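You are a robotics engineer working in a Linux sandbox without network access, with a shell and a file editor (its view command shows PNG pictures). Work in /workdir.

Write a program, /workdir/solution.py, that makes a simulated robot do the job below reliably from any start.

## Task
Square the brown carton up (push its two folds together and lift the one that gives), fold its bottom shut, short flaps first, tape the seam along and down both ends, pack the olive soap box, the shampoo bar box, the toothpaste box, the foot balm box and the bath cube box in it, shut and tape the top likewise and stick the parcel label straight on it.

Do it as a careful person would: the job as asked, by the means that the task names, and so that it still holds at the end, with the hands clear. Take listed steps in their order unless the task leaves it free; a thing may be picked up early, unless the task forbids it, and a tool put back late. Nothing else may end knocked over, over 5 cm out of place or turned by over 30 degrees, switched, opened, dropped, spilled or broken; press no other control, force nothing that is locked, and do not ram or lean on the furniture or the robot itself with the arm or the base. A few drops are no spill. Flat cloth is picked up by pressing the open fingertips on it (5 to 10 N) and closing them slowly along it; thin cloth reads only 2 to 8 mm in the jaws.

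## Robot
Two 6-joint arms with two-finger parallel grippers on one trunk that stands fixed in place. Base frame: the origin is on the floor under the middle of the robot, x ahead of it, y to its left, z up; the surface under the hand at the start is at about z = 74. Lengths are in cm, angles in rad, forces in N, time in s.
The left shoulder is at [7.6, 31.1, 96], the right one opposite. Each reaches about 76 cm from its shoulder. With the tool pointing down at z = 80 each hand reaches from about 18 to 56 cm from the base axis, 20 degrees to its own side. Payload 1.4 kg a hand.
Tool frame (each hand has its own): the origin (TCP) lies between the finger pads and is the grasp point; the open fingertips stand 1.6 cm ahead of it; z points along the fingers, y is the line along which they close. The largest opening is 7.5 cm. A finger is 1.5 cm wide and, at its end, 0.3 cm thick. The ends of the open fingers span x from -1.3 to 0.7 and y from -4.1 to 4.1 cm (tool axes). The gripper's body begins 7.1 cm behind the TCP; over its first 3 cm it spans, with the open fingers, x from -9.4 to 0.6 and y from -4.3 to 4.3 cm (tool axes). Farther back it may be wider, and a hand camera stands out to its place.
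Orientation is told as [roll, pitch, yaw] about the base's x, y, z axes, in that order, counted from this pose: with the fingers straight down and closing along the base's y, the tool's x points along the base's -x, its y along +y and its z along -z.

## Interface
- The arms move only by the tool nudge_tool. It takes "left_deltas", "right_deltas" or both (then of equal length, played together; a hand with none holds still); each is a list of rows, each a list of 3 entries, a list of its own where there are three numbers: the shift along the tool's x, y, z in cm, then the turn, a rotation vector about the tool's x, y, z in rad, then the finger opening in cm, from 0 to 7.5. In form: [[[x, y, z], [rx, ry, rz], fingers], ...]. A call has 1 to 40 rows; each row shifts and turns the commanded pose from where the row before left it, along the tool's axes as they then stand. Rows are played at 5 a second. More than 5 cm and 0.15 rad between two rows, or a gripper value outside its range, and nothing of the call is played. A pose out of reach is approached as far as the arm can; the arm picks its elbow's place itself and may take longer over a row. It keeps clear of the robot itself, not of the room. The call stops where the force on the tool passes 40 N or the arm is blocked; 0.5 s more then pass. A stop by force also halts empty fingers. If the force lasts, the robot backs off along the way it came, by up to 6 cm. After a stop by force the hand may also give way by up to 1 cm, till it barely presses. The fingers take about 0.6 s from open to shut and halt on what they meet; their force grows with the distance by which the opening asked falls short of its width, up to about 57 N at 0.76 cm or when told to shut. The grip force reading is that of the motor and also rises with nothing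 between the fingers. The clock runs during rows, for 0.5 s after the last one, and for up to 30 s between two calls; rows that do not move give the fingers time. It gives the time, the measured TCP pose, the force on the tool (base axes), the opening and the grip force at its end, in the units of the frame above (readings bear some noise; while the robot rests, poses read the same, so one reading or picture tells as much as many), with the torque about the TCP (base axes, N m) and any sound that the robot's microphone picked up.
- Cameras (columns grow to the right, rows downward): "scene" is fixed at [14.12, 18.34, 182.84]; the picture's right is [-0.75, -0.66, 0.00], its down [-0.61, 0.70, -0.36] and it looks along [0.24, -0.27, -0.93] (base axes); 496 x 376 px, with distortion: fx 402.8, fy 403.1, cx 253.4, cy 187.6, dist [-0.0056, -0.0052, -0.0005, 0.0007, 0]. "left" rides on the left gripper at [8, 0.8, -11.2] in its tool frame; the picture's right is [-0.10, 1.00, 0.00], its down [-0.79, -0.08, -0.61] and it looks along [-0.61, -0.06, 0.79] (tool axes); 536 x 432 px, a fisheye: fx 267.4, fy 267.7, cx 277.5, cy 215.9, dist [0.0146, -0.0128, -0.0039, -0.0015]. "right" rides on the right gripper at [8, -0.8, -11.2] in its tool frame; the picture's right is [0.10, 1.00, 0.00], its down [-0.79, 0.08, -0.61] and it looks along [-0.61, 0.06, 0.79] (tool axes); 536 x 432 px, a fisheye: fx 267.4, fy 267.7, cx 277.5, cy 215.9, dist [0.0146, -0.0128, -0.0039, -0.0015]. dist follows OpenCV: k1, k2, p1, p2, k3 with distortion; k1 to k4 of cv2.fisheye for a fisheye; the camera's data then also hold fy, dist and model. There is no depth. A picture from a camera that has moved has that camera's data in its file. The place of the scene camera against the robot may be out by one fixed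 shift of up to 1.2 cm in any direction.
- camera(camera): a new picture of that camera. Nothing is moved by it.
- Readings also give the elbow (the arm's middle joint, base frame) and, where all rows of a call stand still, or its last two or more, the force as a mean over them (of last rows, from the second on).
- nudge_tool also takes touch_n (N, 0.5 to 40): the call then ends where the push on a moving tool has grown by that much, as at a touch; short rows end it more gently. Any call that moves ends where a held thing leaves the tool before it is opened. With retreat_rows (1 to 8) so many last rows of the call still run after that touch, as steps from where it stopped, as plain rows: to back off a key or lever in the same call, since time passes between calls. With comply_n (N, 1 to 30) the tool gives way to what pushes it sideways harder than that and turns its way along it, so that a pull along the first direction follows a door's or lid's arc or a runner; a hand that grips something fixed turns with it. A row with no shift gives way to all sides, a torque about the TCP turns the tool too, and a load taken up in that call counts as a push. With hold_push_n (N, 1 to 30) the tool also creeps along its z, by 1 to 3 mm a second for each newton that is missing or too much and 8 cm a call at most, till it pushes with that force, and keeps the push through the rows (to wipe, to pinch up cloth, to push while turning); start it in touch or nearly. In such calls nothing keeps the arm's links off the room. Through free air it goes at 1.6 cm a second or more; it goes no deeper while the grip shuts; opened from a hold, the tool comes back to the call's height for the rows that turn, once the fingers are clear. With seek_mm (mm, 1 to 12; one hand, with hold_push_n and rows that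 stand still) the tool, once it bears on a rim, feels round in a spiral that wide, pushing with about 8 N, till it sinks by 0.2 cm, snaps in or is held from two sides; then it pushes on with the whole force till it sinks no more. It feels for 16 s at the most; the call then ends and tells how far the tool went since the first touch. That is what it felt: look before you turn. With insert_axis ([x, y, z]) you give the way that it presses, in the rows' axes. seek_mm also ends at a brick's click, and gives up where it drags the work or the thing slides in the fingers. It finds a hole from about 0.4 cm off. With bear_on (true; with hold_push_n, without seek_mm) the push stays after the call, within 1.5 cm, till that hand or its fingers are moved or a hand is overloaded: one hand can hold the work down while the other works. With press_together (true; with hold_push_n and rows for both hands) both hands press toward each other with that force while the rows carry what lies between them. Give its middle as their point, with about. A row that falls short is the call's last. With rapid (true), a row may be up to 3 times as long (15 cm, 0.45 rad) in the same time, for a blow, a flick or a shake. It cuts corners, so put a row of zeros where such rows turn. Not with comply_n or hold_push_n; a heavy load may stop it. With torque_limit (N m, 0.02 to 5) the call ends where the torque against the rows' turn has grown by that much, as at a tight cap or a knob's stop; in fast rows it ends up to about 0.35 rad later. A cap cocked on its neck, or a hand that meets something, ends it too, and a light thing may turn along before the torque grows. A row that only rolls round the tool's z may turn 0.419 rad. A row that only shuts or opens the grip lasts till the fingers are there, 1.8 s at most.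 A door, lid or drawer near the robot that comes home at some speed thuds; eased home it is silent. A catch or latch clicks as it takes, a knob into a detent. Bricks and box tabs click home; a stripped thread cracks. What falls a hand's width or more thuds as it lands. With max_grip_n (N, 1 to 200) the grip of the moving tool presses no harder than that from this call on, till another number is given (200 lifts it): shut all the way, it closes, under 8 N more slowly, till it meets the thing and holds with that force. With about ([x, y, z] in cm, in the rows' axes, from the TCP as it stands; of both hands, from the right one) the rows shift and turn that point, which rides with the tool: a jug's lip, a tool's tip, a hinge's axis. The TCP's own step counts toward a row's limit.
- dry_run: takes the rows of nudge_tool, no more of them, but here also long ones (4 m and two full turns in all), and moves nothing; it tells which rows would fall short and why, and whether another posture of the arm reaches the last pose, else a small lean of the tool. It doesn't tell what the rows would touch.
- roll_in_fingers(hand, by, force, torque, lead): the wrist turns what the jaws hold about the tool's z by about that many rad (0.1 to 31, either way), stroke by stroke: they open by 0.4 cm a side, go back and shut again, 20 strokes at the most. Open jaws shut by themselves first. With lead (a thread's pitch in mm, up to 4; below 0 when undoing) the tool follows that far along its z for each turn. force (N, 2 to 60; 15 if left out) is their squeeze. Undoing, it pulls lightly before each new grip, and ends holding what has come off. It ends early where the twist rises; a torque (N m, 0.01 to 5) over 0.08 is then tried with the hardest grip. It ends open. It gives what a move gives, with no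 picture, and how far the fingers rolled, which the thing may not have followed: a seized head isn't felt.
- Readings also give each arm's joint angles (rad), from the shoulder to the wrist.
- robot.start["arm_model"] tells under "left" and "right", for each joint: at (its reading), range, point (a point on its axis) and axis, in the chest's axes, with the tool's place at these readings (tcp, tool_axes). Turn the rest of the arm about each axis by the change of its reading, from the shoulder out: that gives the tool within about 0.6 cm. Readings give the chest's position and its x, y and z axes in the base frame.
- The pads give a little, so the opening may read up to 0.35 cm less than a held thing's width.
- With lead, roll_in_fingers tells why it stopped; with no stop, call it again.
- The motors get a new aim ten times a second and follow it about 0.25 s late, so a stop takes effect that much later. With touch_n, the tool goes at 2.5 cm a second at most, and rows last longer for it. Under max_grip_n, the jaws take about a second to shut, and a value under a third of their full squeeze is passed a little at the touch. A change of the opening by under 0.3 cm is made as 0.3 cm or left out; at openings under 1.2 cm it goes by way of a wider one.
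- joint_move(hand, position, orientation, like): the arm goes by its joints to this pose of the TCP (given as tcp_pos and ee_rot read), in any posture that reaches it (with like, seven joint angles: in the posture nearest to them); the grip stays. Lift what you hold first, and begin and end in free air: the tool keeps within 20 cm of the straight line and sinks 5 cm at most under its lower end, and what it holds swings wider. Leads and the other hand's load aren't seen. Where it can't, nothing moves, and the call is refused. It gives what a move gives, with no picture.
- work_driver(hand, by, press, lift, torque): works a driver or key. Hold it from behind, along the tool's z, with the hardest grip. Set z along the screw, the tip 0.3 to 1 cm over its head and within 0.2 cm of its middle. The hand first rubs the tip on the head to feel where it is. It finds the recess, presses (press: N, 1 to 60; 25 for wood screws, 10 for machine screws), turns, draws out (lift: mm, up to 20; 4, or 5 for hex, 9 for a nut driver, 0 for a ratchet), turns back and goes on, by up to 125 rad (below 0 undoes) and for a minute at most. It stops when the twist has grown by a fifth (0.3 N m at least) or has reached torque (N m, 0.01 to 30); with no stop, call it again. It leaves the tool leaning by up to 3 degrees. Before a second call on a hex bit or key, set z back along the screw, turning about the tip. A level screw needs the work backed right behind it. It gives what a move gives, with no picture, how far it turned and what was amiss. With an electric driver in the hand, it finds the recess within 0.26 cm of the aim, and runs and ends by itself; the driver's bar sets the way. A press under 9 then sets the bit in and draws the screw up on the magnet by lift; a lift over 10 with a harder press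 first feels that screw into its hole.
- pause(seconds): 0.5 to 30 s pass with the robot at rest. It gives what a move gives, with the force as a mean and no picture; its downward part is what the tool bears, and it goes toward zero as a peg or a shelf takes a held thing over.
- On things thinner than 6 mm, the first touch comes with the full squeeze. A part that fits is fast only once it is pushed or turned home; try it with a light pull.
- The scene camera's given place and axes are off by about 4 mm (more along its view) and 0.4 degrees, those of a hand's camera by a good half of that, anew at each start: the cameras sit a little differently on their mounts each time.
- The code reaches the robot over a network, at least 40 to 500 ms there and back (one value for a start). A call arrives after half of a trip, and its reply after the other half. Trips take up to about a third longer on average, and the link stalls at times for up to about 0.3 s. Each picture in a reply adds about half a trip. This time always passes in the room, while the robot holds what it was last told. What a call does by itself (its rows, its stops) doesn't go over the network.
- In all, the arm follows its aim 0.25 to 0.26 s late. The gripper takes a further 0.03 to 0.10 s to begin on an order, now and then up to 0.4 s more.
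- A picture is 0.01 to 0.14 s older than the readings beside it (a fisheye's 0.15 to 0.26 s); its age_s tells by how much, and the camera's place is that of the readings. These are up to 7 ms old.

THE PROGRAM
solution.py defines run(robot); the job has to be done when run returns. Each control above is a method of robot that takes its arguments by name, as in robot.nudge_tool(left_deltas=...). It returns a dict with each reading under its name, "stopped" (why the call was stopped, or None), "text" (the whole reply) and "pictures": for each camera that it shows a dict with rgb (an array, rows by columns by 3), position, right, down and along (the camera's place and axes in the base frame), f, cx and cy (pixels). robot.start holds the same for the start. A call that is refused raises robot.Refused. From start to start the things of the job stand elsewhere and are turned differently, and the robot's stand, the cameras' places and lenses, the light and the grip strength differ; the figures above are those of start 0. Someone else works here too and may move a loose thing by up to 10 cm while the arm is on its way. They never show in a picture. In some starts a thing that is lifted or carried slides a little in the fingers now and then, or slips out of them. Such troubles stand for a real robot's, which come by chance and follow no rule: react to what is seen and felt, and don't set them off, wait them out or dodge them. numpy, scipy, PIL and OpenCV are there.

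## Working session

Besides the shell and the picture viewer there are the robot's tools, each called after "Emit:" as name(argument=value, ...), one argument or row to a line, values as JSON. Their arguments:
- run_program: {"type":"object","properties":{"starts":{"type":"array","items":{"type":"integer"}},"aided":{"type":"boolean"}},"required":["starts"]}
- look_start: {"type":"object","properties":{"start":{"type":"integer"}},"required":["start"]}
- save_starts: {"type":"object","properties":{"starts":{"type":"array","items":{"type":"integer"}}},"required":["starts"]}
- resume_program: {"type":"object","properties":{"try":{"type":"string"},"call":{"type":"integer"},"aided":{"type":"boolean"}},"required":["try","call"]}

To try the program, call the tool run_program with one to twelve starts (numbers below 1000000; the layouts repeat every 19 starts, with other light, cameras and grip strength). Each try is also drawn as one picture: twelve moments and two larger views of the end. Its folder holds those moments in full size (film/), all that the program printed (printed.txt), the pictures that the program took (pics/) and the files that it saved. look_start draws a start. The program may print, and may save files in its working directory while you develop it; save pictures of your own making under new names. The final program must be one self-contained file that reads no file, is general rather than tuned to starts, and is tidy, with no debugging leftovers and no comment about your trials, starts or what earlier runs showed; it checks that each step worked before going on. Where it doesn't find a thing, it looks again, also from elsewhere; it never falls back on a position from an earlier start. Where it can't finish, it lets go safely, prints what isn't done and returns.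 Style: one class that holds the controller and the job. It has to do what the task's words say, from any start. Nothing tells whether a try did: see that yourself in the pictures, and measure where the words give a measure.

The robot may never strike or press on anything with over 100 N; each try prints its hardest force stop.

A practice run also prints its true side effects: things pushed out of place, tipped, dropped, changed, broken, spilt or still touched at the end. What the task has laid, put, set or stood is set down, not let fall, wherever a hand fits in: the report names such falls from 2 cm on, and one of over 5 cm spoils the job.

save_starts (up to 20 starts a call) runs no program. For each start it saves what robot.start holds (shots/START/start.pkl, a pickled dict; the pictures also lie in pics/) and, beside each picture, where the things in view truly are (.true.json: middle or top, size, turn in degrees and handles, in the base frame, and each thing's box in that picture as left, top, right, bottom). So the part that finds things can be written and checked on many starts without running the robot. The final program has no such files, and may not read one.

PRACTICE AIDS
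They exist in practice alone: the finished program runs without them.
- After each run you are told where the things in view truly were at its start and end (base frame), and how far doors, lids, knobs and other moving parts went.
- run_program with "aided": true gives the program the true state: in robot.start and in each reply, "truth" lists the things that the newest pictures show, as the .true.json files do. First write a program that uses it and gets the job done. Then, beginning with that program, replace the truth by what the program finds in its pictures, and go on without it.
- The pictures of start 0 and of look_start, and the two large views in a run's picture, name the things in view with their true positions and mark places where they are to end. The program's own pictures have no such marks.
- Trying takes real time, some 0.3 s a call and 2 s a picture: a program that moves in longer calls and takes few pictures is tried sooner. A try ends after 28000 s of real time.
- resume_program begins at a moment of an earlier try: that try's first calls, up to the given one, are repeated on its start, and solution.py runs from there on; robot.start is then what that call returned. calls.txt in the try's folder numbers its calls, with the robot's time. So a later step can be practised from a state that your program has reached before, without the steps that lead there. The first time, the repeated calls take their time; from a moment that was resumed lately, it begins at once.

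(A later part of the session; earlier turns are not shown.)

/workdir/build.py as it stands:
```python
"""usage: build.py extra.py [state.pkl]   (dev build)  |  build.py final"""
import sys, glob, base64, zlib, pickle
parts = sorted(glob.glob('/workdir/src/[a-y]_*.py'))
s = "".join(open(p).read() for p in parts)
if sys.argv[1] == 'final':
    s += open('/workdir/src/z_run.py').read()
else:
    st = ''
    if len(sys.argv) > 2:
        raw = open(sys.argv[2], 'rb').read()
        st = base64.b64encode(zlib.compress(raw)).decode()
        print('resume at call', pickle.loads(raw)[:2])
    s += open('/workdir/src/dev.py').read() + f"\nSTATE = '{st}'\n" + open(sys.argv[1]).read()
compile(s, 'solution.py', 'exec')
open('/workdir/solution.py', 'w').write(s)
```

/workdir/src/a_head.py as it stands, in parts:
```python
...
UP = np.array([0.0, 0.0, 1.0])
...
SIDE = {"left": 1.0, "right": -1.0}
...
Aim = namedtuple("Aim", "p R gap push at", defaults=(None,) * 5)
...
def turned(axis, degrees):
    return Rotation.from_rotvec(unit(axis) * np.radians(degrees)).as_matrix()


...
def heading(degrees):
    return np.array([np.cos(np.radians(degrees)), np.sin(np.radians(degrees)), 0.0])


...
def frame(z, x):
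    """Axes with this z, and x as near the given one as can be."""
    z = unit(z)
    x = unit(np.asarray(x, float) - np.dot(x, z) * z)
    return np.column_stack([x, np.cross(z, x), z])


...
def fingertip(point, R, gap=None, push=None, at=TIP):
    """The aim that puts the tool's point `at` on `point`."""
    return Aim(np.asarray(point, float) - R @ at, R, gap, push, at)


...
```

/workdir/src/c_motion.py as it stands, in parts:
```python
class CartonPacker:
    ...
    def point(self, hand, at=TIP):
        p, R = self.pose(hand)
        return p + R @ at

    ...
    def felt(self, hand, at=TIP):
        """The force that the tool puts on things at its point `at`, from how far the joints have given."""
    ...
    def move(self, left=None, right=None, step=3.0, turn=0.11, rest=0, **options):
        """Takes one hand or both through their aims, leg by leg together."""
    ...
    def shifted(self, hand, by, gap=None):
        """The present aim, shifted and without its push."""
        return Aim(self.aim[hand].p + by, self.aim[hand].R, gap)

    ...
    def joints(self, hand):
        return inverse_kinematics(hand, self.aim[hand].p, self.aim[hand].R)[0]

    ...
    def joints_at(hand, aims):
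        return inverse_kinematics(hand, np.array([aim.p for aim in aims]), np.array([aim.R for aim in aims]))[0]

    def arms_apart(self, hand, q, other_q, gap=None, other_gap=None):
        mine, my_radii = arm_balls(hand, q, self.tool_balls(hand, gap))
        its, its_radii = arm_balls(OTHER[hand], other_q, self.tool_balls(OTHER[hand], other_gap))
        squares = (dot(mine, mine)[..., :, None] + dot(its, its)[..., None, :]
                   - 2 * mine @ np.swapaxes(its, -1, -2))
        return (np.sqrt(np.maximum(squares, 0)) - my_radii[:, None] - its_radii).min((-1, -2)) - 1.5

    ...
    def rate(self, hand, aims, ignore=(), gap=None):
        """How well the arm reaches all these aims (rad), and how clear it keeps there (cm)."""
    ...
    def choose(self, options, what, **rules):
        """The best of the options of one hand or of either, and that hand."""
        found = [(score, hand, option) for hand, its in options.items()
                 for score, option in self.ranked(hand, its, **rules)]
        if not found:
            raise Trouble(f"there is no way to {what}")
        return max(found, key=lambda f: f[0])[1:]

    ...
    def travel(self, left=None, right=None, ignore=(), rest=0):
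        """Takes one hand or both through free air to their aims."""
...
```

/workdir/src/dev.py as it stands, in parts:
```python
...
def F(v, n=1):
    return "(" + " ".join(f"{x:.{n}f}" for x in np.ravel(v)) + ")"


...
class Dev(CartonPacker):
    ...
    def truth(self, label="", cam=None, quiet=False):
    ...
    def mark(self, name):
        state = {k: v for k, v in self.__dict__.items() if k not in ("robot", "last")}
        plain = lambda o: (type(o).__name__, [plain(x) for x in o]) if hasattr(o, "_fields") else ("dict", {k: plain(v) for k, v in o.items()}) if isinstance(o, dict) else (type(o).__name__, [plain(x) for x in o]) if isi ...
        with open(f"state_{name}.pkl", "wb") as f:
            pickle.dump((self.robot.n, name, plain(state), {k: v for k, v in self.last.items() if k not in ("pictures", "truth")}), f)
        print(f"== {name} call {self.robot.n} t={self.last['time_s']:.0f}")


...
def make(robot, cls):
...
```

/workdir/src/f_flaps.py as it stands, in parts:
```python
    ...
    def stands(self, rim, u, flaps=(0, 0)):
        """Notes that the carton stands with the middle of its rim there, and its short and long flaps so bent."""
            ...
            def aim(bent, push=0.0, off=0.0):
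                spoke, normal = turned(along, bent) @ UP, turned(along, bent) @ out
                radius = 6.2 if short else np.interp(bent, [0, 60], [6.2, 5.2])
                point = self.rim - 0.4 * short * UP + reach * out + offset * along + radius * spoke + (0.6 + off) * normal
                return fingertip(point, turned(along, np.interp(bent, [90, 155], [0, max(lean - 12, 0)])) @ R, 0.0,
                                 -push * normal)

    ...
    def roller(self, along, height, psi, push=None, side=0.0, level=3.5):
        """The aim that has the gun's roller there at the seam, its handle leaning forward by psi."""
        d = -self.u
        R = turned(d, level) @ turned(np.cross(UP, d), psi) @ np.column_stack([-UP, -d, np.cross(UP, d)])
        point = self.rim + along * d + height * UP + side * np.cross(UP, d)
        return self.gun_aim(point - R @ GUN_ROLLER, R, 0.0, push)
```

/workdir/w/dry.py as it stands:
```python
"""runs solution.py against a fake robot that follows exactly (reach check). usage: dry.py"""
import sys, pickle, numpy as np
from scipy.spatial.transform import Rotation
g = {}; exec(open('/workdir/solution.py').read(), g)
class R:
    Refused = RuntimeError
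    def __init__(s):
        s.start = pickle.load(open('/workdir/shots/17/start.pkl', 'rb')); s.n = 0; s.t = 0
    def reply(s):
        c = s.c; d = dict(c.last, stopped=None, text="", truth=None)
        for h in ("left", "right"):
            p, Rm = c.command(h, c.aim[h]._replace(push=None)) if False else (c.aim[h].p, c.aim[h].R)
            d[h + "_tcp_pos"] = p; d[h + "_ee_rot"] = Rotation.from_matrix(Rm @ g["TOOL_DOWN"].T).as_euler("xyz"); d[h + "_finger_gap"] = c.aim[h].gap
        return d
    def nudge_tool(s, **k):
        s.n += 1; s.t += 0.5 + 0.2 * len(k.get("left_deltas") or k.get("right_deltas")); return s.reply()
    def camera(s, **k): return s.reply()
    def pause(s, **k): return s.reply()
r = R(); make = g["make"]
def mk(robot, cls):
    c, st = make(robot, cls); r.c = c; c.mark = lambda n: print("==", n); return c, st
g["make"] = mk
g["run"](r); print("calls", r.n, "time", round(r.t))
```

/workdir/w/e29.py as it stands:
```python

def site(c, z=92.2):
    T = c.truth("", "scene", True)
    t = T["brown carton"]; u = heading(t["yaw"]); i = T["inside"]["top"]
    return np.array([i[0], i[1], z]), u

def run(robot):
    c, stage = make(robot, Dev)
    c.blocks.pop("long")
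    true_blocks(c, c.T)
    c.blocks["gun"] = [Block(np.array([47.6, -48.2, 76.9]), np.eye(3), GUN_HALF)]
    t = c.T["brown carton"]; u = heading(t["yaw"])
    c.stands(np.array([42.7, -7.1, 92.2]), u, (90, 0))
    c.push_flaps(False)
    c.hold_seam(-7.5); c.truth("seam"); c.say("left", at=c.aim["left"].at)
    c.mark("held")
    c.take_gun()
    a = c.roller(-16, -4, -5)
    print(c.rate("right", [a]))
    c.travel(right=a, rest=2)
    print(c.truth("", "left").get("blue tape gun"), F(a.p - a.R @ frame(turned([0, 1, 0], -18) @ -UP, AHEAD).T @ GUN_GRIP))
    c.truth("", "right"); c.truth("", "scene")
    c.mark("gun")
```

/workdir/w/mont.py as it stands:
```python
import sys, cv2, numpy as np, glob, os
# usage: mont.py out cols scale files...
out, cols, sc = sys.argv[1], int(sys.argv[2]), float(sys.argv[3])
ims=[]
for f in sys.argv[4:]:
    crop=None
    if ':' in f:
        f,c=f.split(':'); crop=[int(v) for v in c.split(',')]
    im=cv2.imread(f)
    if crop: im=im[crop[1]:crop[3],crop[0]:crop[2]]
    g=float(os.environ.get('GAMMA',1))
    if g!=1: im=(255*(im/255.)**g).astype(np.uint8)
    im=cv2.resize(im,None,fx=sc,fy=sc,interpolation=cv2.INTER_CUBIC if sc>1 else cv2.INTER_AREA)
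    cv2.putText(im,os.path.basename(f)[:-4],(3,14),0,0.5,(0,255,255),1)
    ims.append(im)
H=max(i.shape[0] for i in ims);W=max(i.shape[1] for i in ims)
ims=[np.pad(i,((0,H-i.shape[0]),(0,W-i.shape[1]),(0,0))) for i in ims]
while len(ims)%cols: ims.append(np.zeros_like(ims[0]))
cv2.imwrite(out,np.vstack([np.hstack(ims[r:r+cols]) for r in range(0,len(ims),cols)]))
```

```bash
cd /workdir
P=runs/052_start17/pics; ls $P; python3 w/mont.py w/m.png 3 1 $P/087_left.png $P/088_right.png $P/089_scene.png
```

```text
113_right.json
113_right.png
117_left.json
117_left.png
118_right.json
118_right.png
119_scene.json
119_scene.png[ WARN:0@0.016] global loadsave.cpp:275 findDecoder imread_('runs/052_start17/pics/087_left.png'): can't open/read file: check file path/integrity
Traceback (most recent call last):
  File "/workdir/w/mont.py", line 13, in <module>
    im=cv2.resize(im,None,fx=sc,fy=sc,interpolation=cv2.INTER_CUBIC if sc>1 else cv2.INTER_AREA)
cv2.error: OpenCV(4.12.0) /io/opencv/modules/imgproc/src/resize.cpp:4208: error: (-215:Assertion failed) !ssize.empty() in function 'resize'
```

View /workdir/w/m.png

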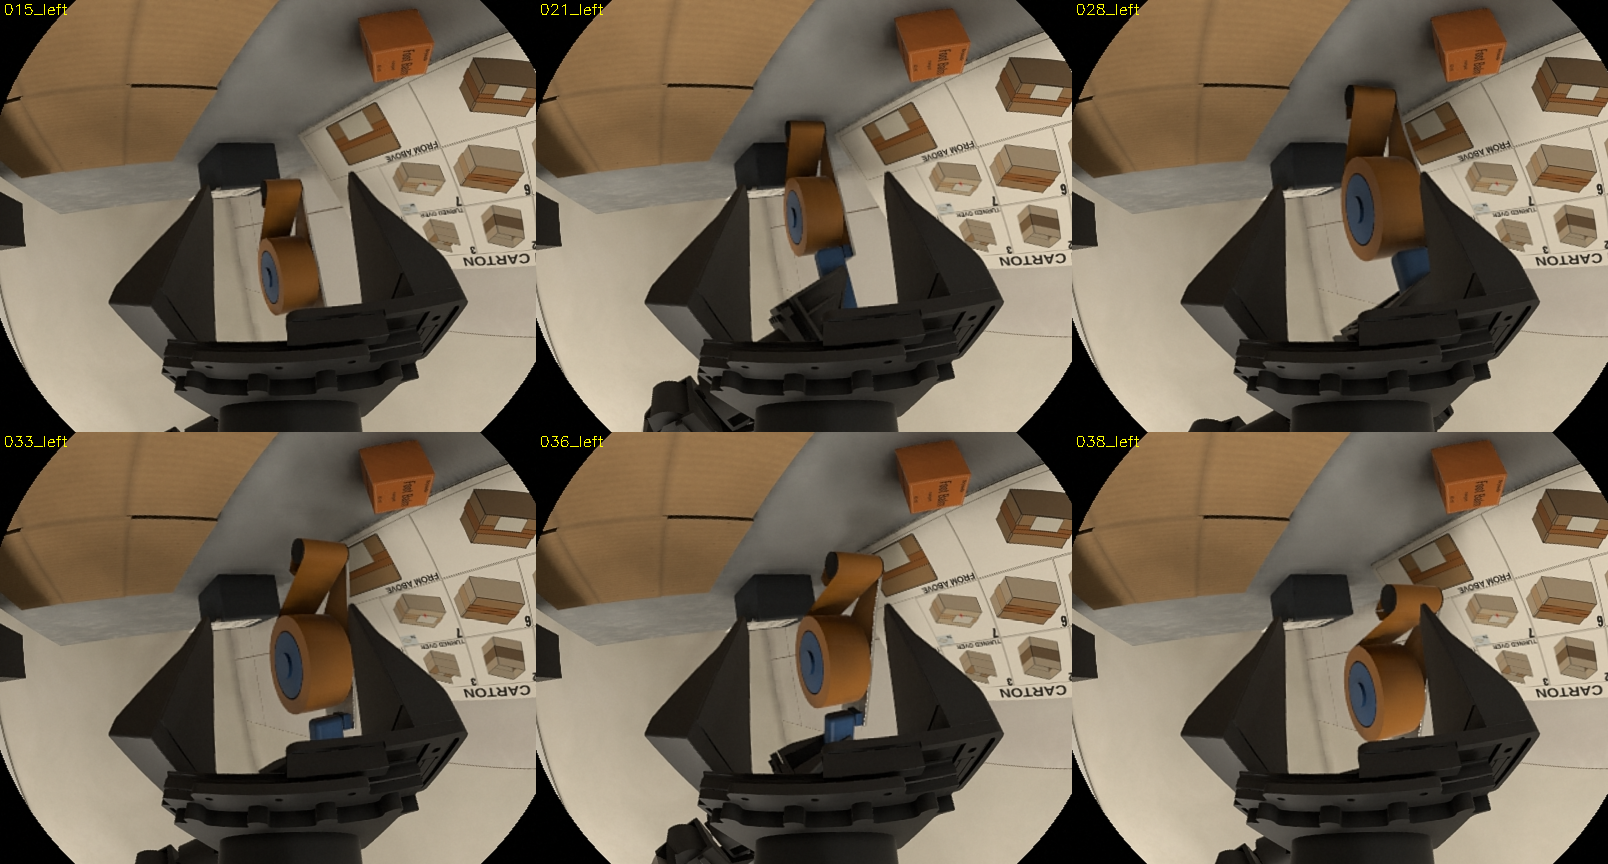

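```bash
cd /workdir; P=runs/052_start17/pics; tail -22 runs/052_start17/calls.txt | cut -c1-120; python3 w/mont.py w/m.png 3 1 $P/117_left.png $P/118_right.png $P/119_scene.png
```

```text
68 153.4 s nudge_tool
69 161.9 s pause
70 163.9 s nudge_tool
71 184.5 s pause
72 185.8 s nudge_tool
73 191.4 s nudge_tool
74 196.1 s nudge_tool
75 198.6 s pause
76 200.6 s nudge_tool
77 201.8 s nudge_tool
78 203.2 s nudge_tool
79 207.4 s nudge_tool
80 210.6 s nudge_tool
81 212.0 s nudge_tool
82 215.0 s nudge_tool
83 216.6 s nudge_tool
84 216.7 s camera
85 218.5 s nudge_tool
86 225.0 s nudge_tool
87 225.0 s camera
88 225.2 s camera
89 225.3 s camera
```

View /workdir/w/m.png

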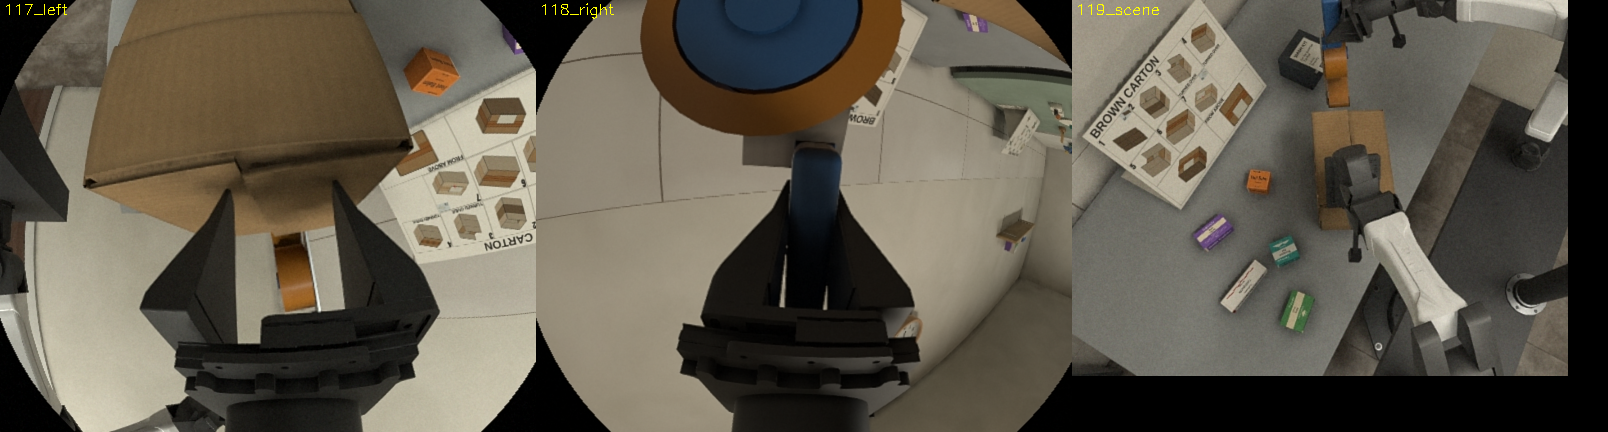

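```bash
cd /workdir; cat > w/e30.py <<'E'

def run(robot):
    c, stage = make(robot, Dev)
    c.stands(np.array([41.15, -7.85, 92.2]), heading(-57), (90, 90))
    d = -c.u; s = np.cross(UP, d)
    def put(along, h, psi, fd=0, fz=0, pic=None, step=1.5):
        c.move(right=c.roller(along, h, psi, fd * d + fz * UP), step=step, turn=0.08)
        at = c.aim["right"].at; p = c.point("right", at) - c.rim; f = c.felt("right", at)
        T = c.truth((along, h, psi), pic)
        print("      roller", F([p @ d, p @ s, p[2]]), "f", F([f @ d, f @ s, f[2]]), c.last["stopped"] or "", [k for k in T if "tape" in k and "gun" not in k],
              [l for l in c.last["text"].split("\n") if "_" not in l and "chest" not in l and "allow" not in l])
    put(-14.5, -4.5, -5)
    put(-13.05, -4.5, -5, 6, 0, "scene")
    put(-13.05, -2.5, -5, 6, 1)
    put(-13.05, 0, -3, 6, 2, "scene")
    put(-12.7, 1.2, 3, 4, -2)
    put(-11.5, 1.55, 10, 2, -8, "scene")
    put(-8, 1.55, 12, 2, -10, "left")
    put(-3, 1.55, 12, 2, -12, "scene")
    c.mark("half")
    c.move(left=c.shifted("left", 3 * UP + 3 * d)); c.truth("left off", "left")
    c.move(left=c.shifted("left", 2 * UP + 8 * d)); c.truth("left off", "left")
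E
python3 build.py w/e30.py runs/052_start17/state_gun.pkl; python3 w/dry.py | tail -1
```

```text
resume at call (89, 'gun')
calls 10 time 12
```

Emit:
resume_program(
  try="052_start17",
  call=89,
  aided=true,
)

```text
start 17: the program ran to its end; ended at 239 s after 17 calls; force stops 0; side effects: tape gun is still touched; picture: runs/053_start17/film.png
truly, at the start (base frame, cm): brown carton middle [44.0, -7.0, 74.2], turned -90.0 degrees; olive soap box middle [37.2, 25.6, 75.5], turned -82.0 degrees; brown carton inside top [39.5, -7.0, 82.3], turned -90.0 degrees; shampoo bar box middle [47.0, 14.9, 75.5], turned 52.0 degrees; toothpaste box middle [51.0, 26.6, 75.5], turned 82.0 degrees; foot balm box middle [61.7, 2.4, 75.8], turned -160.0 degrees; bath cube box middle [64.6, 19.1, 75.6], turned -110.0 degrees; parcel label middle [66.0, -35.0, 81.5], turned -90.0 degrees; brown carton front bottom flap middle [34.9, -7.0, 74.2], turned to 0.0 degrees (shut 90.0, open 0.0); brown carton left bottom flap middle [35.3, -3.5, 74.8], turned to 0.0 degrees (shut 90.0, open 0.0); brown carton back bottom flap middle [34.9, -23.0, 75.1], turned to 0.0 degrees (shut 90.0, open 0.0); brown carton left wall middle [44.0, -3.5, 74.8], turned to 2.0 degrees (shut 90.0, open 0.0); brown carton back wall middle [44.0, -23.0, 75.1], turned to 178.0 degrees (shut 90.0, open 0.0); brown carton front top flap middle [53.1, -7.0, 74.2], turned to 0.0 degrees (shut 90.0, open 0.0); brown carton left top flap middle [52.7, -3.5, 74.8], turned to 0.0 degrees (shut 90.0, open 0.0); brown carton back top flap middle [53.1, -23.0, 75.1], turned to 0.0 degrees (shut 90.0, open 0.0)
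truly, at the end (base frame, cm): brown carton middle [34.3, -12.3, 87.1], turned -57.0 degrees; olive soap box middle [37.2, 25.6, 75.5], turned -82.0 degrees; brown carton inside top [41.1, -7.9, 91.6], turned -57.0 degrees; shampoo bar box middle [47.0, 14.9, 75.5], turned 52.0 degrees; toothpaste box middle [51.0, 26.6, 75.5], turned 82.0 degrees; foot balm box middle [61.7, 2.4, 75.8], turned -160.0 degrees; bath cube box middle [64.6, 19.1, 75.6], turned -110.0 degrees; parcel label middle [66.0, -35.0, 81.5], turned -90.0 degrees; blue tape gun middle [44.2, -10.8, 108.9], turned -75.0 degrees; brown carton left bottom flap middle [37.1, -1.9, 91.8], turned to 90.0 degrees (shut 90.0, open 0.0); brown carton left wall middle [35.0, 1.6, 87.1], turned to 87.7 degrees (shut 90.0, open 0.0); brown carton back bottom flap middle [44.9, -6.2, 92.4], turned to 87.7 degrees (shut 90.0, open 0.0); brown carton front bottom flap middle [37.7, -10.2, 92.2], turned to 90.3 degrees (shut 90.0, open 0.0); brown carton left top flap middle [35.0, 1.7, 78.4], turned to -0.0 degrees (shut 90.0, open 0.0); brown carton back wall middle [48.4, -4.0, 87.1], turned to 92.3 degrees (shut 90.0, open 0.0); brown carton back top flap middle [48.4, -4.0, 78.0], turned to -0.5 degrees (shut 90.0, open 0.0)
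truly, parts that move: brown carton front bottom flap turns from 90 (shut) to 0 (open) degrees: 0 at the start, 0 to 90.3 on the way, 90.3 at the end; brown carton left bottom flap turns from 90 (shut) to 0 (open) degrees: 0 at the start, 0 to 93.5 on the way, 90 at the end; brown carton back bottom flap turns from 90 (shut) to 0 (open) degrees: 0 at the start, 0 to 87.7 on the way, 87.7 at the end; brown carton left wall turns from 90 (shut) to 0 (open) degrees: 2 at the start, 2 to 87.7 on the way, 87.7 at the end; brown carton back wall turns from 90 (shut) to 0 (open) degrees: 178 at the start, 92.3 to 178 on the way, 92.3 at the end; brown carton front top flap turns from 90 (shut) to 0 (open) degrees: 0 at the start, -0.5 to 7 on the way, 1.9 at the end; brown carton left top flap turns from 90 (shut) to 0 (open) degrees: 0 at the start, 0 to 0 on the way, -0 at the end; brown carton back top flap turns from 90 (shut) to 0 (open) degrees: 0 at the start, -0.5 to 0 on the way, -0.5 at the end
  T90 (-14.5, -4.5, -5) wall=88 bbf=87 fbf=90 lbf=90 rbf=90 ([34.3, -12.3, 87.1], -57.0, 90) 
      roller (-14.5 -0.0 -4.3) f (-0.0 -0.7 -0.8)  [] []
  T92 (-13.05, -4.5, -5) wall=88 bbf=87 fbf=90 lbf=90 rbf=90 ([34.3, -12.3, 87.1], -57.0, 90) 
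      roller (-12.1 0.4 -4.2) f (5.4 -1.4 -1.9)  [] ['heard: rip']
  T93 (-13.05, -2.5, -5) wall=88 bbf=87 fbf=90 lbf=90 rbf=90 ([34.3, -12.3, 87.2], -57.0, 90) 
      roller (-12.1 0.1 -2.4) f (5.1 0.5 0.8)  [] ['heard: rip']
  T95 (-13.05, 0, -3) wall=88 bbf=87 fbf=90 lbf=90 rbf=90 ([34.3, -12.3, 87.1], -57.0, 90) 
      roller (-9.1 -0.7 1.9) f (3.0 0.4 -1.2)  [] ['heard: rip']
  T96 (-12.7, 1.2, 3) wall=88 bbf=87 fbf=90 lbf=90 rbf=90 ([34.3, -12.3, 87.1], -57.0, 90) 
      roller (-6.6 0.6 1.8) f (-0.4 -0.0 -3.8)  [] []
  T98 (-11.5, 1.55, 10) wall=88 bbf=87 fbf=90 lbf=90 rbf=90 ([34.3, -12.3, 87.1], -57.0, 90) 
      roller (-6.9 0.7 1.4) f (-0.8 -1.4 -10.1)  [] ['heard: rip']
  T100 (-8, 1.55, 12) wall=88 bbf=87 fbf=90 lbf=90 rbf=90 ([34.3, -12.3, 87.1], -57.0, 90) 
      roller (-5.9 0.2 1.2) f (0.6 -0.1 -10.1)  [] []
  T102 (-3, 1.55, 12) wall=88 bbf=88 fbf=90 lbf=90 rbf=90 ([34.3, -12.4, 87.1], -57.0, 90) 
      roller (-1.9 0.2 1.1) f (1.3 0.3 -11.2)  [] ['heard: rip']
== half call 102 t=236
  T104 left off wall=88 bbf=88 fbf=90 lbf=90 rbf=90 ([34.3, -12.4, 87.1], -57.0, 90) 
  T106 left off wall=88 bbf=88 fbf=90 lbf=90 rbf=90 ([34.3, -12.3, 87.1], -57.0, 90)
```

```bash
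cd /workdir; P=runs/053_start17/pics; ls $P/*.png; python3 w/mont.py w/m.png 4 1.0 $(ls $P/*.png)
```

```text
runs/053_start17/pics/120_scene.png
runs/053_start17/pics/123_scene.png
runs/053_start17/pics/126_scene.png
runs/053_start17/pics/129_scene.png
runs/053_start17/pics/131_left.png
runs/053_start17/pics/133_scene.png
runs/053_start17/pics/135_left.png
runs/053_start17/pics/137_left.png
```

View /workdir/w/m.png

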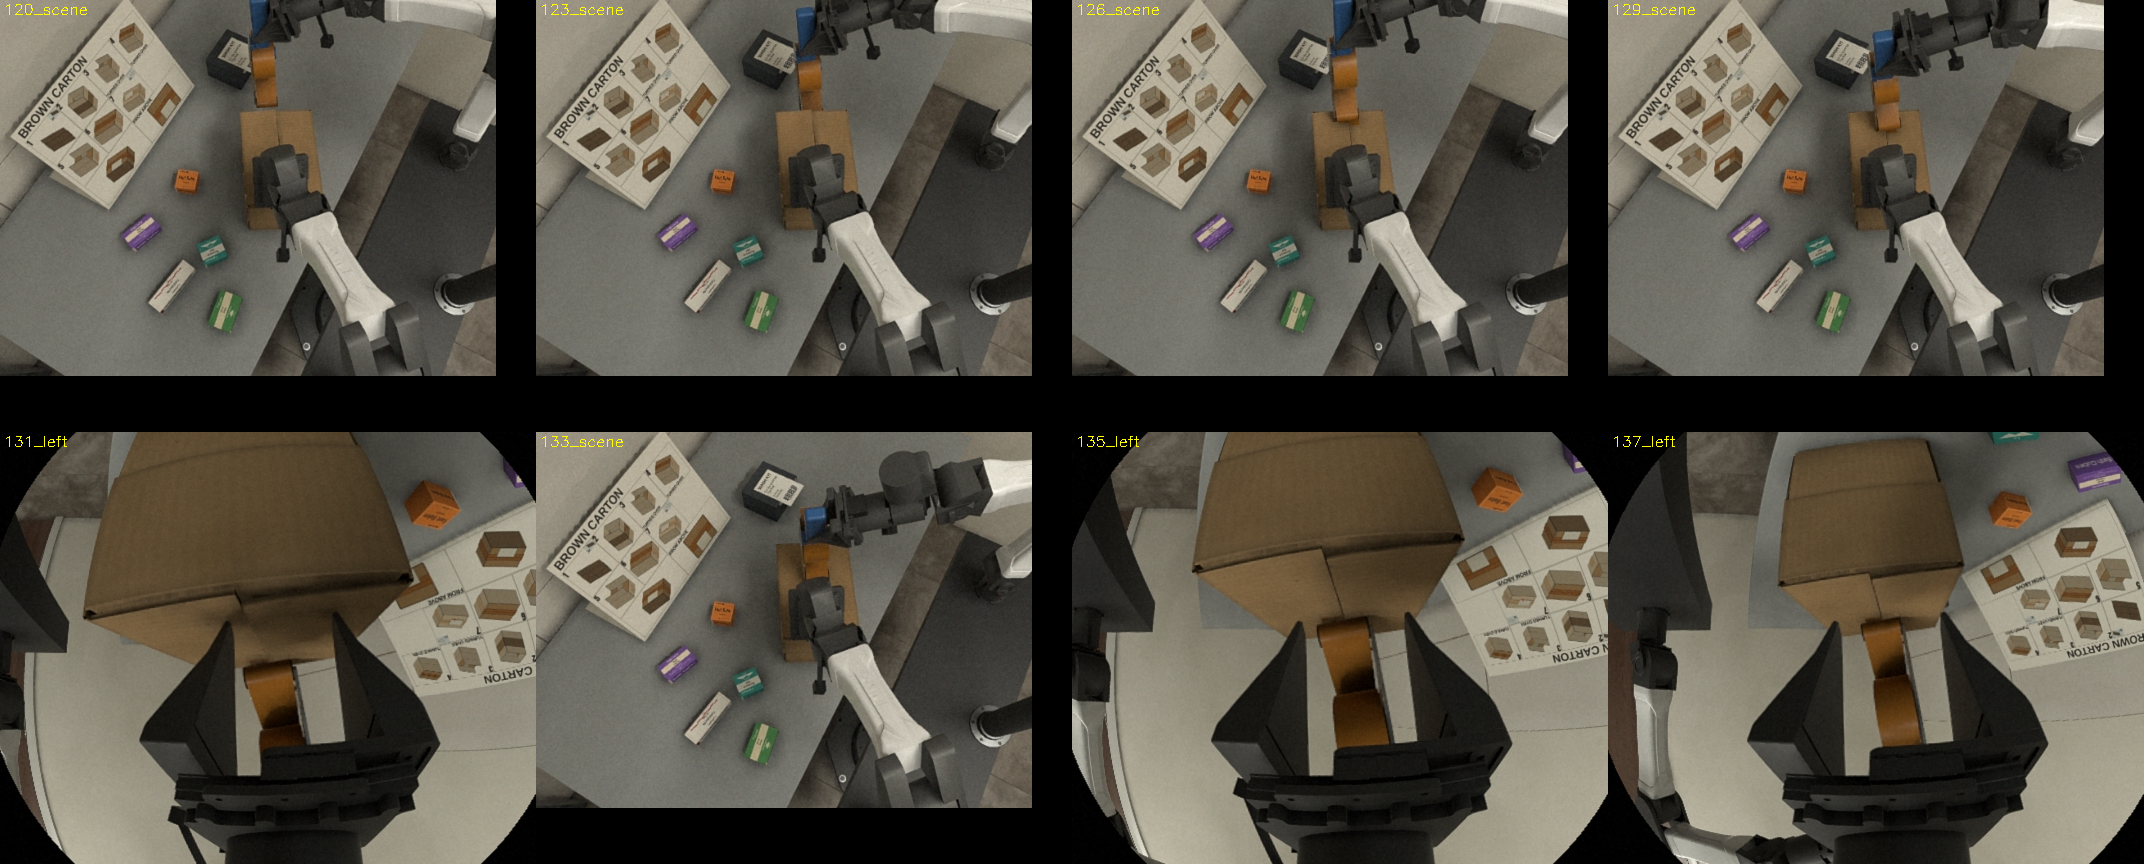

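```bash
cd /workdir
python3 - <<'E'
s=open('w/e30.py').read()
i=s.index("    put(-14.5")
s=s[:i]+'''    c.move(left=[c.shifted("left", 3 * UP + 3 * d), c.shifted("left", 3 * UP + 12 * d)])
    c.blocks.pop("carton")
    c.travel(left=Aim(np.array([42, 28, 88.0]), frame([0, -1, -0.25], -UP) ))
    put(4, 1.55, 30, 1, -10, step=2)
    put(9, 1.55, 45, 1, -9, step=2)
    put(11.3, 1.55, 52, 0, -6, "left")
    put(12.6, 1.1, 55, -1, -3)
    put(13.05, 0, 55, -2, -1, "left")
    put(13.05, -2.5, 55, -2, -1)
    put(13.05, -4.5, 55, -2, -1, "left")
    c.mark("end")
    for psi in (45, 35, 25):
        put(13.05 + max(0, 40 - psi) * 0.05, -4.5, psi, -2, -1, "left")
    put(16, -4.5, 25, 0, 0, "left")
    put(19, -4.5, 25, 0, 0, "left")
    c.truth("", "scene")
'''
open('w/e31.py','w').write(s)
E
python3 build.py w/e31.py runs/053_start17/state_half.pkl; python3 w/dry.py | tail -3
```

```text
resume at call (102, 'half')Traceback (most recent call last):
  File "/workdir/w/dry.py", line 23, in <module>
    g["run"](r); print("calls", r.n, "time", round(r.t))
    ~~~~~~~~^^^
  File "<string>", line 816, in run
  File "<string>", line 454, in travel
Trouble: the left arm does not reach far enough
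```

```bash
cd /workdir; cat >> src/c_motion.py <<'E'

    def views(self, hand, target, distances, azimuths, elevations, gap=7.5):
        """Options that have the hand's camera look at a point, from so far, that side and so high."""
        options = []
        for (i, far), (j, azimuth), (k, elevation), roll in itertools.product(
                enumerate(distances), enumerate(azimuths), enumerate(elevations), range(0, 360, 45)):
            toward = -heading(azimuth) * np.cos(np.radians(elevation)) - UP * np.sin(np.radians(elevation))
            R = frame(toward, heading(azimuth + 90)) @ turned(UP, roll) @ turned([0, 1, 0], 17)
            aim = fingertip(target - far * toward, R, gap, None, np.array([8.0, 0.8 * SIDE[hand], -11.2]))
            options.append((0.2 * (i + j + k), [aim]))
        return options
E
python3 - <<'E'
s=open('w/e31.py').read()
s=s.replace("Aim(np.array([42, 28, 88.0]), frame([0, -1, -0.25], -UP) )",'c.choose({"left": c.views("left", c.rim + 13 * d - 3 * UP, (32, 38), (75, 65, 85), (5, 15, 25))}, "look")[1][1][0]')
s=s.replace("    put(4,","    print(c.aim['left'].p, min(c.arms_apart('right', c.joints_at('right', [c.roller(a, -4.5, 55) for a in (13, 19)]), c.joints('left'))))\n    put(4,")
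open('w/e31.py','w').write(s)
E
python3 build.py w/e31.py runs/053_start17/state_half.pkl; python3 w/dry.py | sed -n '1p;$p'
```

```text
resume at call (102, 'half')
[33.18248788 21.92349734 93.89179814] -1.3815907471987892
calls 14 time 22
```

```bash
cd /workdir; python3 - <<'E'
s=open('w/e31.py').read()
s=s.replace("(32, 38), (75, 65, 85), (5, 15, 25))}","(34, 40), (50, 60), (5, 15, 25))}")
open('w/e31.py','w').write(s)
E
python3 build.py w/e31.py runs/053_start17/state_half.pkl; python3 w/dry.py | sed -n '1p;$p'
```

```text
resume at call (102, 'half')Traceback (most recent call last):
  File "/workdir/w/dry.py", line 23, in <module>
    g["run"](r); print("calls", r.n, "time", round(r.t))
    ~~~~~~~~^^^
  File "<string>", line 827, in run
  File "<string>", line 372, in choose
Trouble: there is no way to look
```

```bash
cd /workdir; python3 - <<'E'
s=open('w/e31.py').read()
a=s.index("    c.travel(left=c.choose"); b=s.index("    print(c.aim")
s=s[:a]+'''    gq = c.joints_at('right', [c.roller(a, h, p) for a, h, p in ((4, 1.5, 30), (11, 1.5, 52), (13, -4.5, 55), (19, -4.5, 25))])
    opts = [o for o in c.views("left", c.rim + 13 * d - 3 * UP, (26, 32, 40), (60, 70, 80, 90), (15, 25, 35, 5)) if c.rate("left", o[1])[0] > 0.05 and c.arms_apart("right", gq, c.joints_at("left", o[1])).min() > 1.5]
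    c.travel(left=c.choose({"left": opts}, "look")[1][1][0])
'''+s[b:]
open('w/e31.py','w').write(s)
E
python3 build.py w/e31.py runs/053_start17/state_half.pkl; python3 w/dry.py | sed -n '1p;$p'
```

```text
resume at call (102, 'half')
[36.23698278 16.40021213 91.35608857] -2.915782848643673
calls 14 time 21
```

Emit:
resume_program(
  try="053_start17",
  call=102,
  aided=true,
)

```text
start 17: the program ran to its end; ended at 260 s after 23 calls; force stops 0; side effects: tape gun is still touched; picture: runs/054_start17/film.png
truly, at the start (base frame, cm): brown carton middle [44.0, -7.0, 74.2], turned -90.0 degrees; olive soap box middle [37.2, 25.6, 75.5], turned -82.0 degrees; brown carton inside top [39.5, -7.0, 82.3], turned -90.0 degrees; shampoo bar box middle [47.0, 14.9, 75.5], turned 52.0 degrees; toothpaste box middle [51.0, 26.6, 75.5], turned 82.0 degrees; foot balm box middle [61.7, 2.4, 75.8], turned -160.0 degrees; bath cube box middle [64.6, 19.1, 75.6], turned -110.0 degrees; parcel label middle [66.0, -35.0, 81.5], turned -90.0 degrees; brown carton front bottom flap middle [34.9, -7.0, 74.2], turned to 0.0 degrees (shut 90.0, open 0.0); brown carton left bottom flap middle [35.3, -3.5, 74.8], turned to 0.0 degrees (shut 90.0, open 0.0); brown carton back bottom flap middle [34.9, -23.0, 75.1], turned to 0.0 degrees (shut 90.0, open 0.0); brown carton left wall middle [44.0, -3.5, 74.8], turned to 2.0 degrees (shut 90.0, open 0.0); brown carton back wall middle [44.0, -23.0, 75.1], turned to 178.0 degrees (shut 90.0, open 0.0); brown carton front top flap middle [53.1, -7.0, 74.2], turned to 0.0 degrees (shut 90.0, open 0.0); brown carton left top flap middle [52.7, -3.5, 74.8], turned to 0.0 degrees (shut 90.0, open 0.0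); brown carton back top flap middle [53.1, -23.0, 75.1], turned to 0.0 degrees (shut 90.0, open 0.0)
truly, at the end (base frame, cm): brown carton middle [35.1, -13.8, 87.1], turned -57.0 degrees; olive soap box middle [37.2, 25.6, 75.5], turned -82.0 degrees; brown carton inside top [41.9, -9.3, 91.6], turned -57.0 degrees; shampoo bar box middle [47.0, 14.9, 75.5], turned 52.0 degrees; toothpaste box middle [51.0, 26.6, 75.5], turned 82.0 degrees; foot balm box middle [61.7, 2.4, 75.8], turned -160.0 degrees; bath cube box middle [64.6, 19.1, 75.6], turned -110.0 degrees; parcel label middle [66.0, -35.0, 81.5], turned -90.0 degrees; blue tape gun middle [30.4, 10.4, 103.3], turned -62.0 degrees; brown carton left wall middle [35.8, 0.2, 87.1], turned to 87.7 degrees (shut 90.0, open 0.0); brown carton left bottom flap middle [37.9, -3.3, 91.8], turned to 90.0 degrees (shut 90.0, open 0.0); brown carton left top flap middle [35.8, 0.2, 78.4], turned to -0.0 degrees (shut 90.0, open 0.0); brown carton back wall middle [49.1, -5.4, 87.1], turned to 92.3 degrees (shut 90.0, open 0.0); brown carton back bottom flap middle [45.7, -7.6, 92.4], turned to 87.7 degrees (shut 90.0, open 0.0); brown carton front bottom flap middle [38.5, -11.6, 92.2], turned to 90.3 degrees (shut 90.0, open 0.0); brown carton back top flap middle [49.2, -5.4, 78.0], turned to -0.5 degrees (shut 90.0, open 0.0)
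truly, parts that move: brown carton front bottom flap turns from 90 (shut) to 0 (open) degrees: 0 at the start, 0 to 90.3 on the way, 90.3 at the end; brown carton left bottom flap turns from 90 (shut) to 0 (open) degrees: 0 at the start, 0 to 90 on the way, 90 at the end; brown carton back bottom flap turns from 90 (shut) to 0 (open) degrees: 0 at the start, 0 to 87.7 on the way, 87.7 at the end; brown carton left wall turns from 90 (shut) to 0 (open) degrees: 2 at the start, 2 to 87.7 on the way, 87.7 at the end; brown carton back wall turns from 90 (shut) to 0 (open) degrees: 178 at the start, 92.3 to 178 on the way, 92.3 at the end; brown carton front top flap turns from 90 (shut) to 0 (open) degrees: 0 at the start, 0 to 0 on the way, 0 at the end; brown carton left top flap turns from 90 (shut) to 0 (open) degrees: 0 at the start, 0 to 0 on the way, -0 at the end; brown carton back top flap turns from 90 (shut) to 0 (open) degrees: 0 at the start, -0.5 to 0 on the way, -0.5 at the end
[36.23698278 16.40021213 91.35608857] -2.915782848643673
  T105 (4, 1.55, 30) wall=88 bbf=88 fbf=90 lbf=90 rbf=90 ([34.3, -12.3, 87.1], -57.0, 90) 
      roller (5.3 0.1 0.9) f (-0.1 -0.7 -9.5)  [] ['heard: rip, rip']
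  T106 (9, 1.55, 45) wall=88 bbf=88 fbf=90 lbf=90 rbf=90 ([34.3, -12.3, 87.1], -57.0, 90) 
      roller (10.6 -0.4 0.8) f (-0.1 -0.6 -8.3)  [] ['heard: rip']
  T108 (11.3, 1.55, 52) wall=88 bbf=88 fbf=90 lbf=90 rbf=90  ('in', [41.1, -7.9, 91.6], -57.0)
      roller (13.4 -0.2 -1.8) f (0.4 0.8 -0.5)  [] []
  T109 (12.6, 1.1, 55) wall=88 bbf=88 fbf=90 lbf=90 rbf=90  ('in', [41.1, -7.9, 91.6], -57.0)
      roller (13.1 0.1 -0.2) f (-0.9 -1.4 -0.2)  [] []
  T111 (13.05, 0, 55) wall=88 bbf=88 fbf=90 lbf=90 rbf=90  ('in', [41.1, -7.9, 91.6], -57.0)
      roller (11.6 0.4 0.8) f (-0.9 -0.5 -0.7)  [] []
  T112 (13.05, -2.5, 55) wall=88 bbf=88 fbf=90 lbf=90 rbf=90  ('in', [41.6, -8.8, 91.6], -57.0)
      roller (11.6 0.4 -1.6) f (-0.7 -0.1 -0.7)  [] []
  T114 (13.05, -4.5, 55) wall=88 bbf=88 fbf=90 lbf=90 rbf=90  ('in', [41.6, -8.8, 91.6], -57.0)
      roller (11.7 0.4 -3.7) f (-1.1 -0.5 -1.0)  [] []
== end call 114 t=253
  T116 (13.05, -4.5, 45) wall=88 bbf=88 fbf=90 lbf=90 rbf=90  ('in', [41.7, -8.9, 91.6], -57.0)
      roller (11.6 0.5 -4.2) f (-0.8 0.1 -1.0)  [] []
  T118 (13.3, -4.5, 35) wall=88 bbf=88 fbf=90 lbf=90 rbf=90  ('in', [41.8, -9.0, 91.6], -57.0)
      roller (11.5 0.6 -4.3) f (-0.7 -0.1 -0.8)  [] []
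  T120 (13.8, -4.5, 25) wall=88 bbf=88 fbf=90 lbf=90 rbf=90  ('in', [41.9, -9.3, 91.6], -57.0)
      roller (11.8 0.5 -4.5) f (-0.3 0.8 -0.5)  [] []
  T122 (16, -4.5, 25) wall=88 bbf=88 fbf=90 lbf=90 rbf=90  ('in', [41.9, -9.3, 91.6], -57.0)
      roller (16.3 -0.3 -3.9) f (-0.5 -0.8 -1.3)  [] []
  T124 (19, -4.5, 25) wall=88 bbf=88 fbf=90 lbf=90 rbf=90  ('in', [41.9, -9.3, 91.6], -57.0)
      roller (19.5 -0.5 -4.0) f (-0.4 0.3 -0.7)  [] ['heard: snap']
  T125  wall=88 bbf=88 fbf=90 lbf=90 ([35.1, -13.8, 87.1], -57.0, 90)
```

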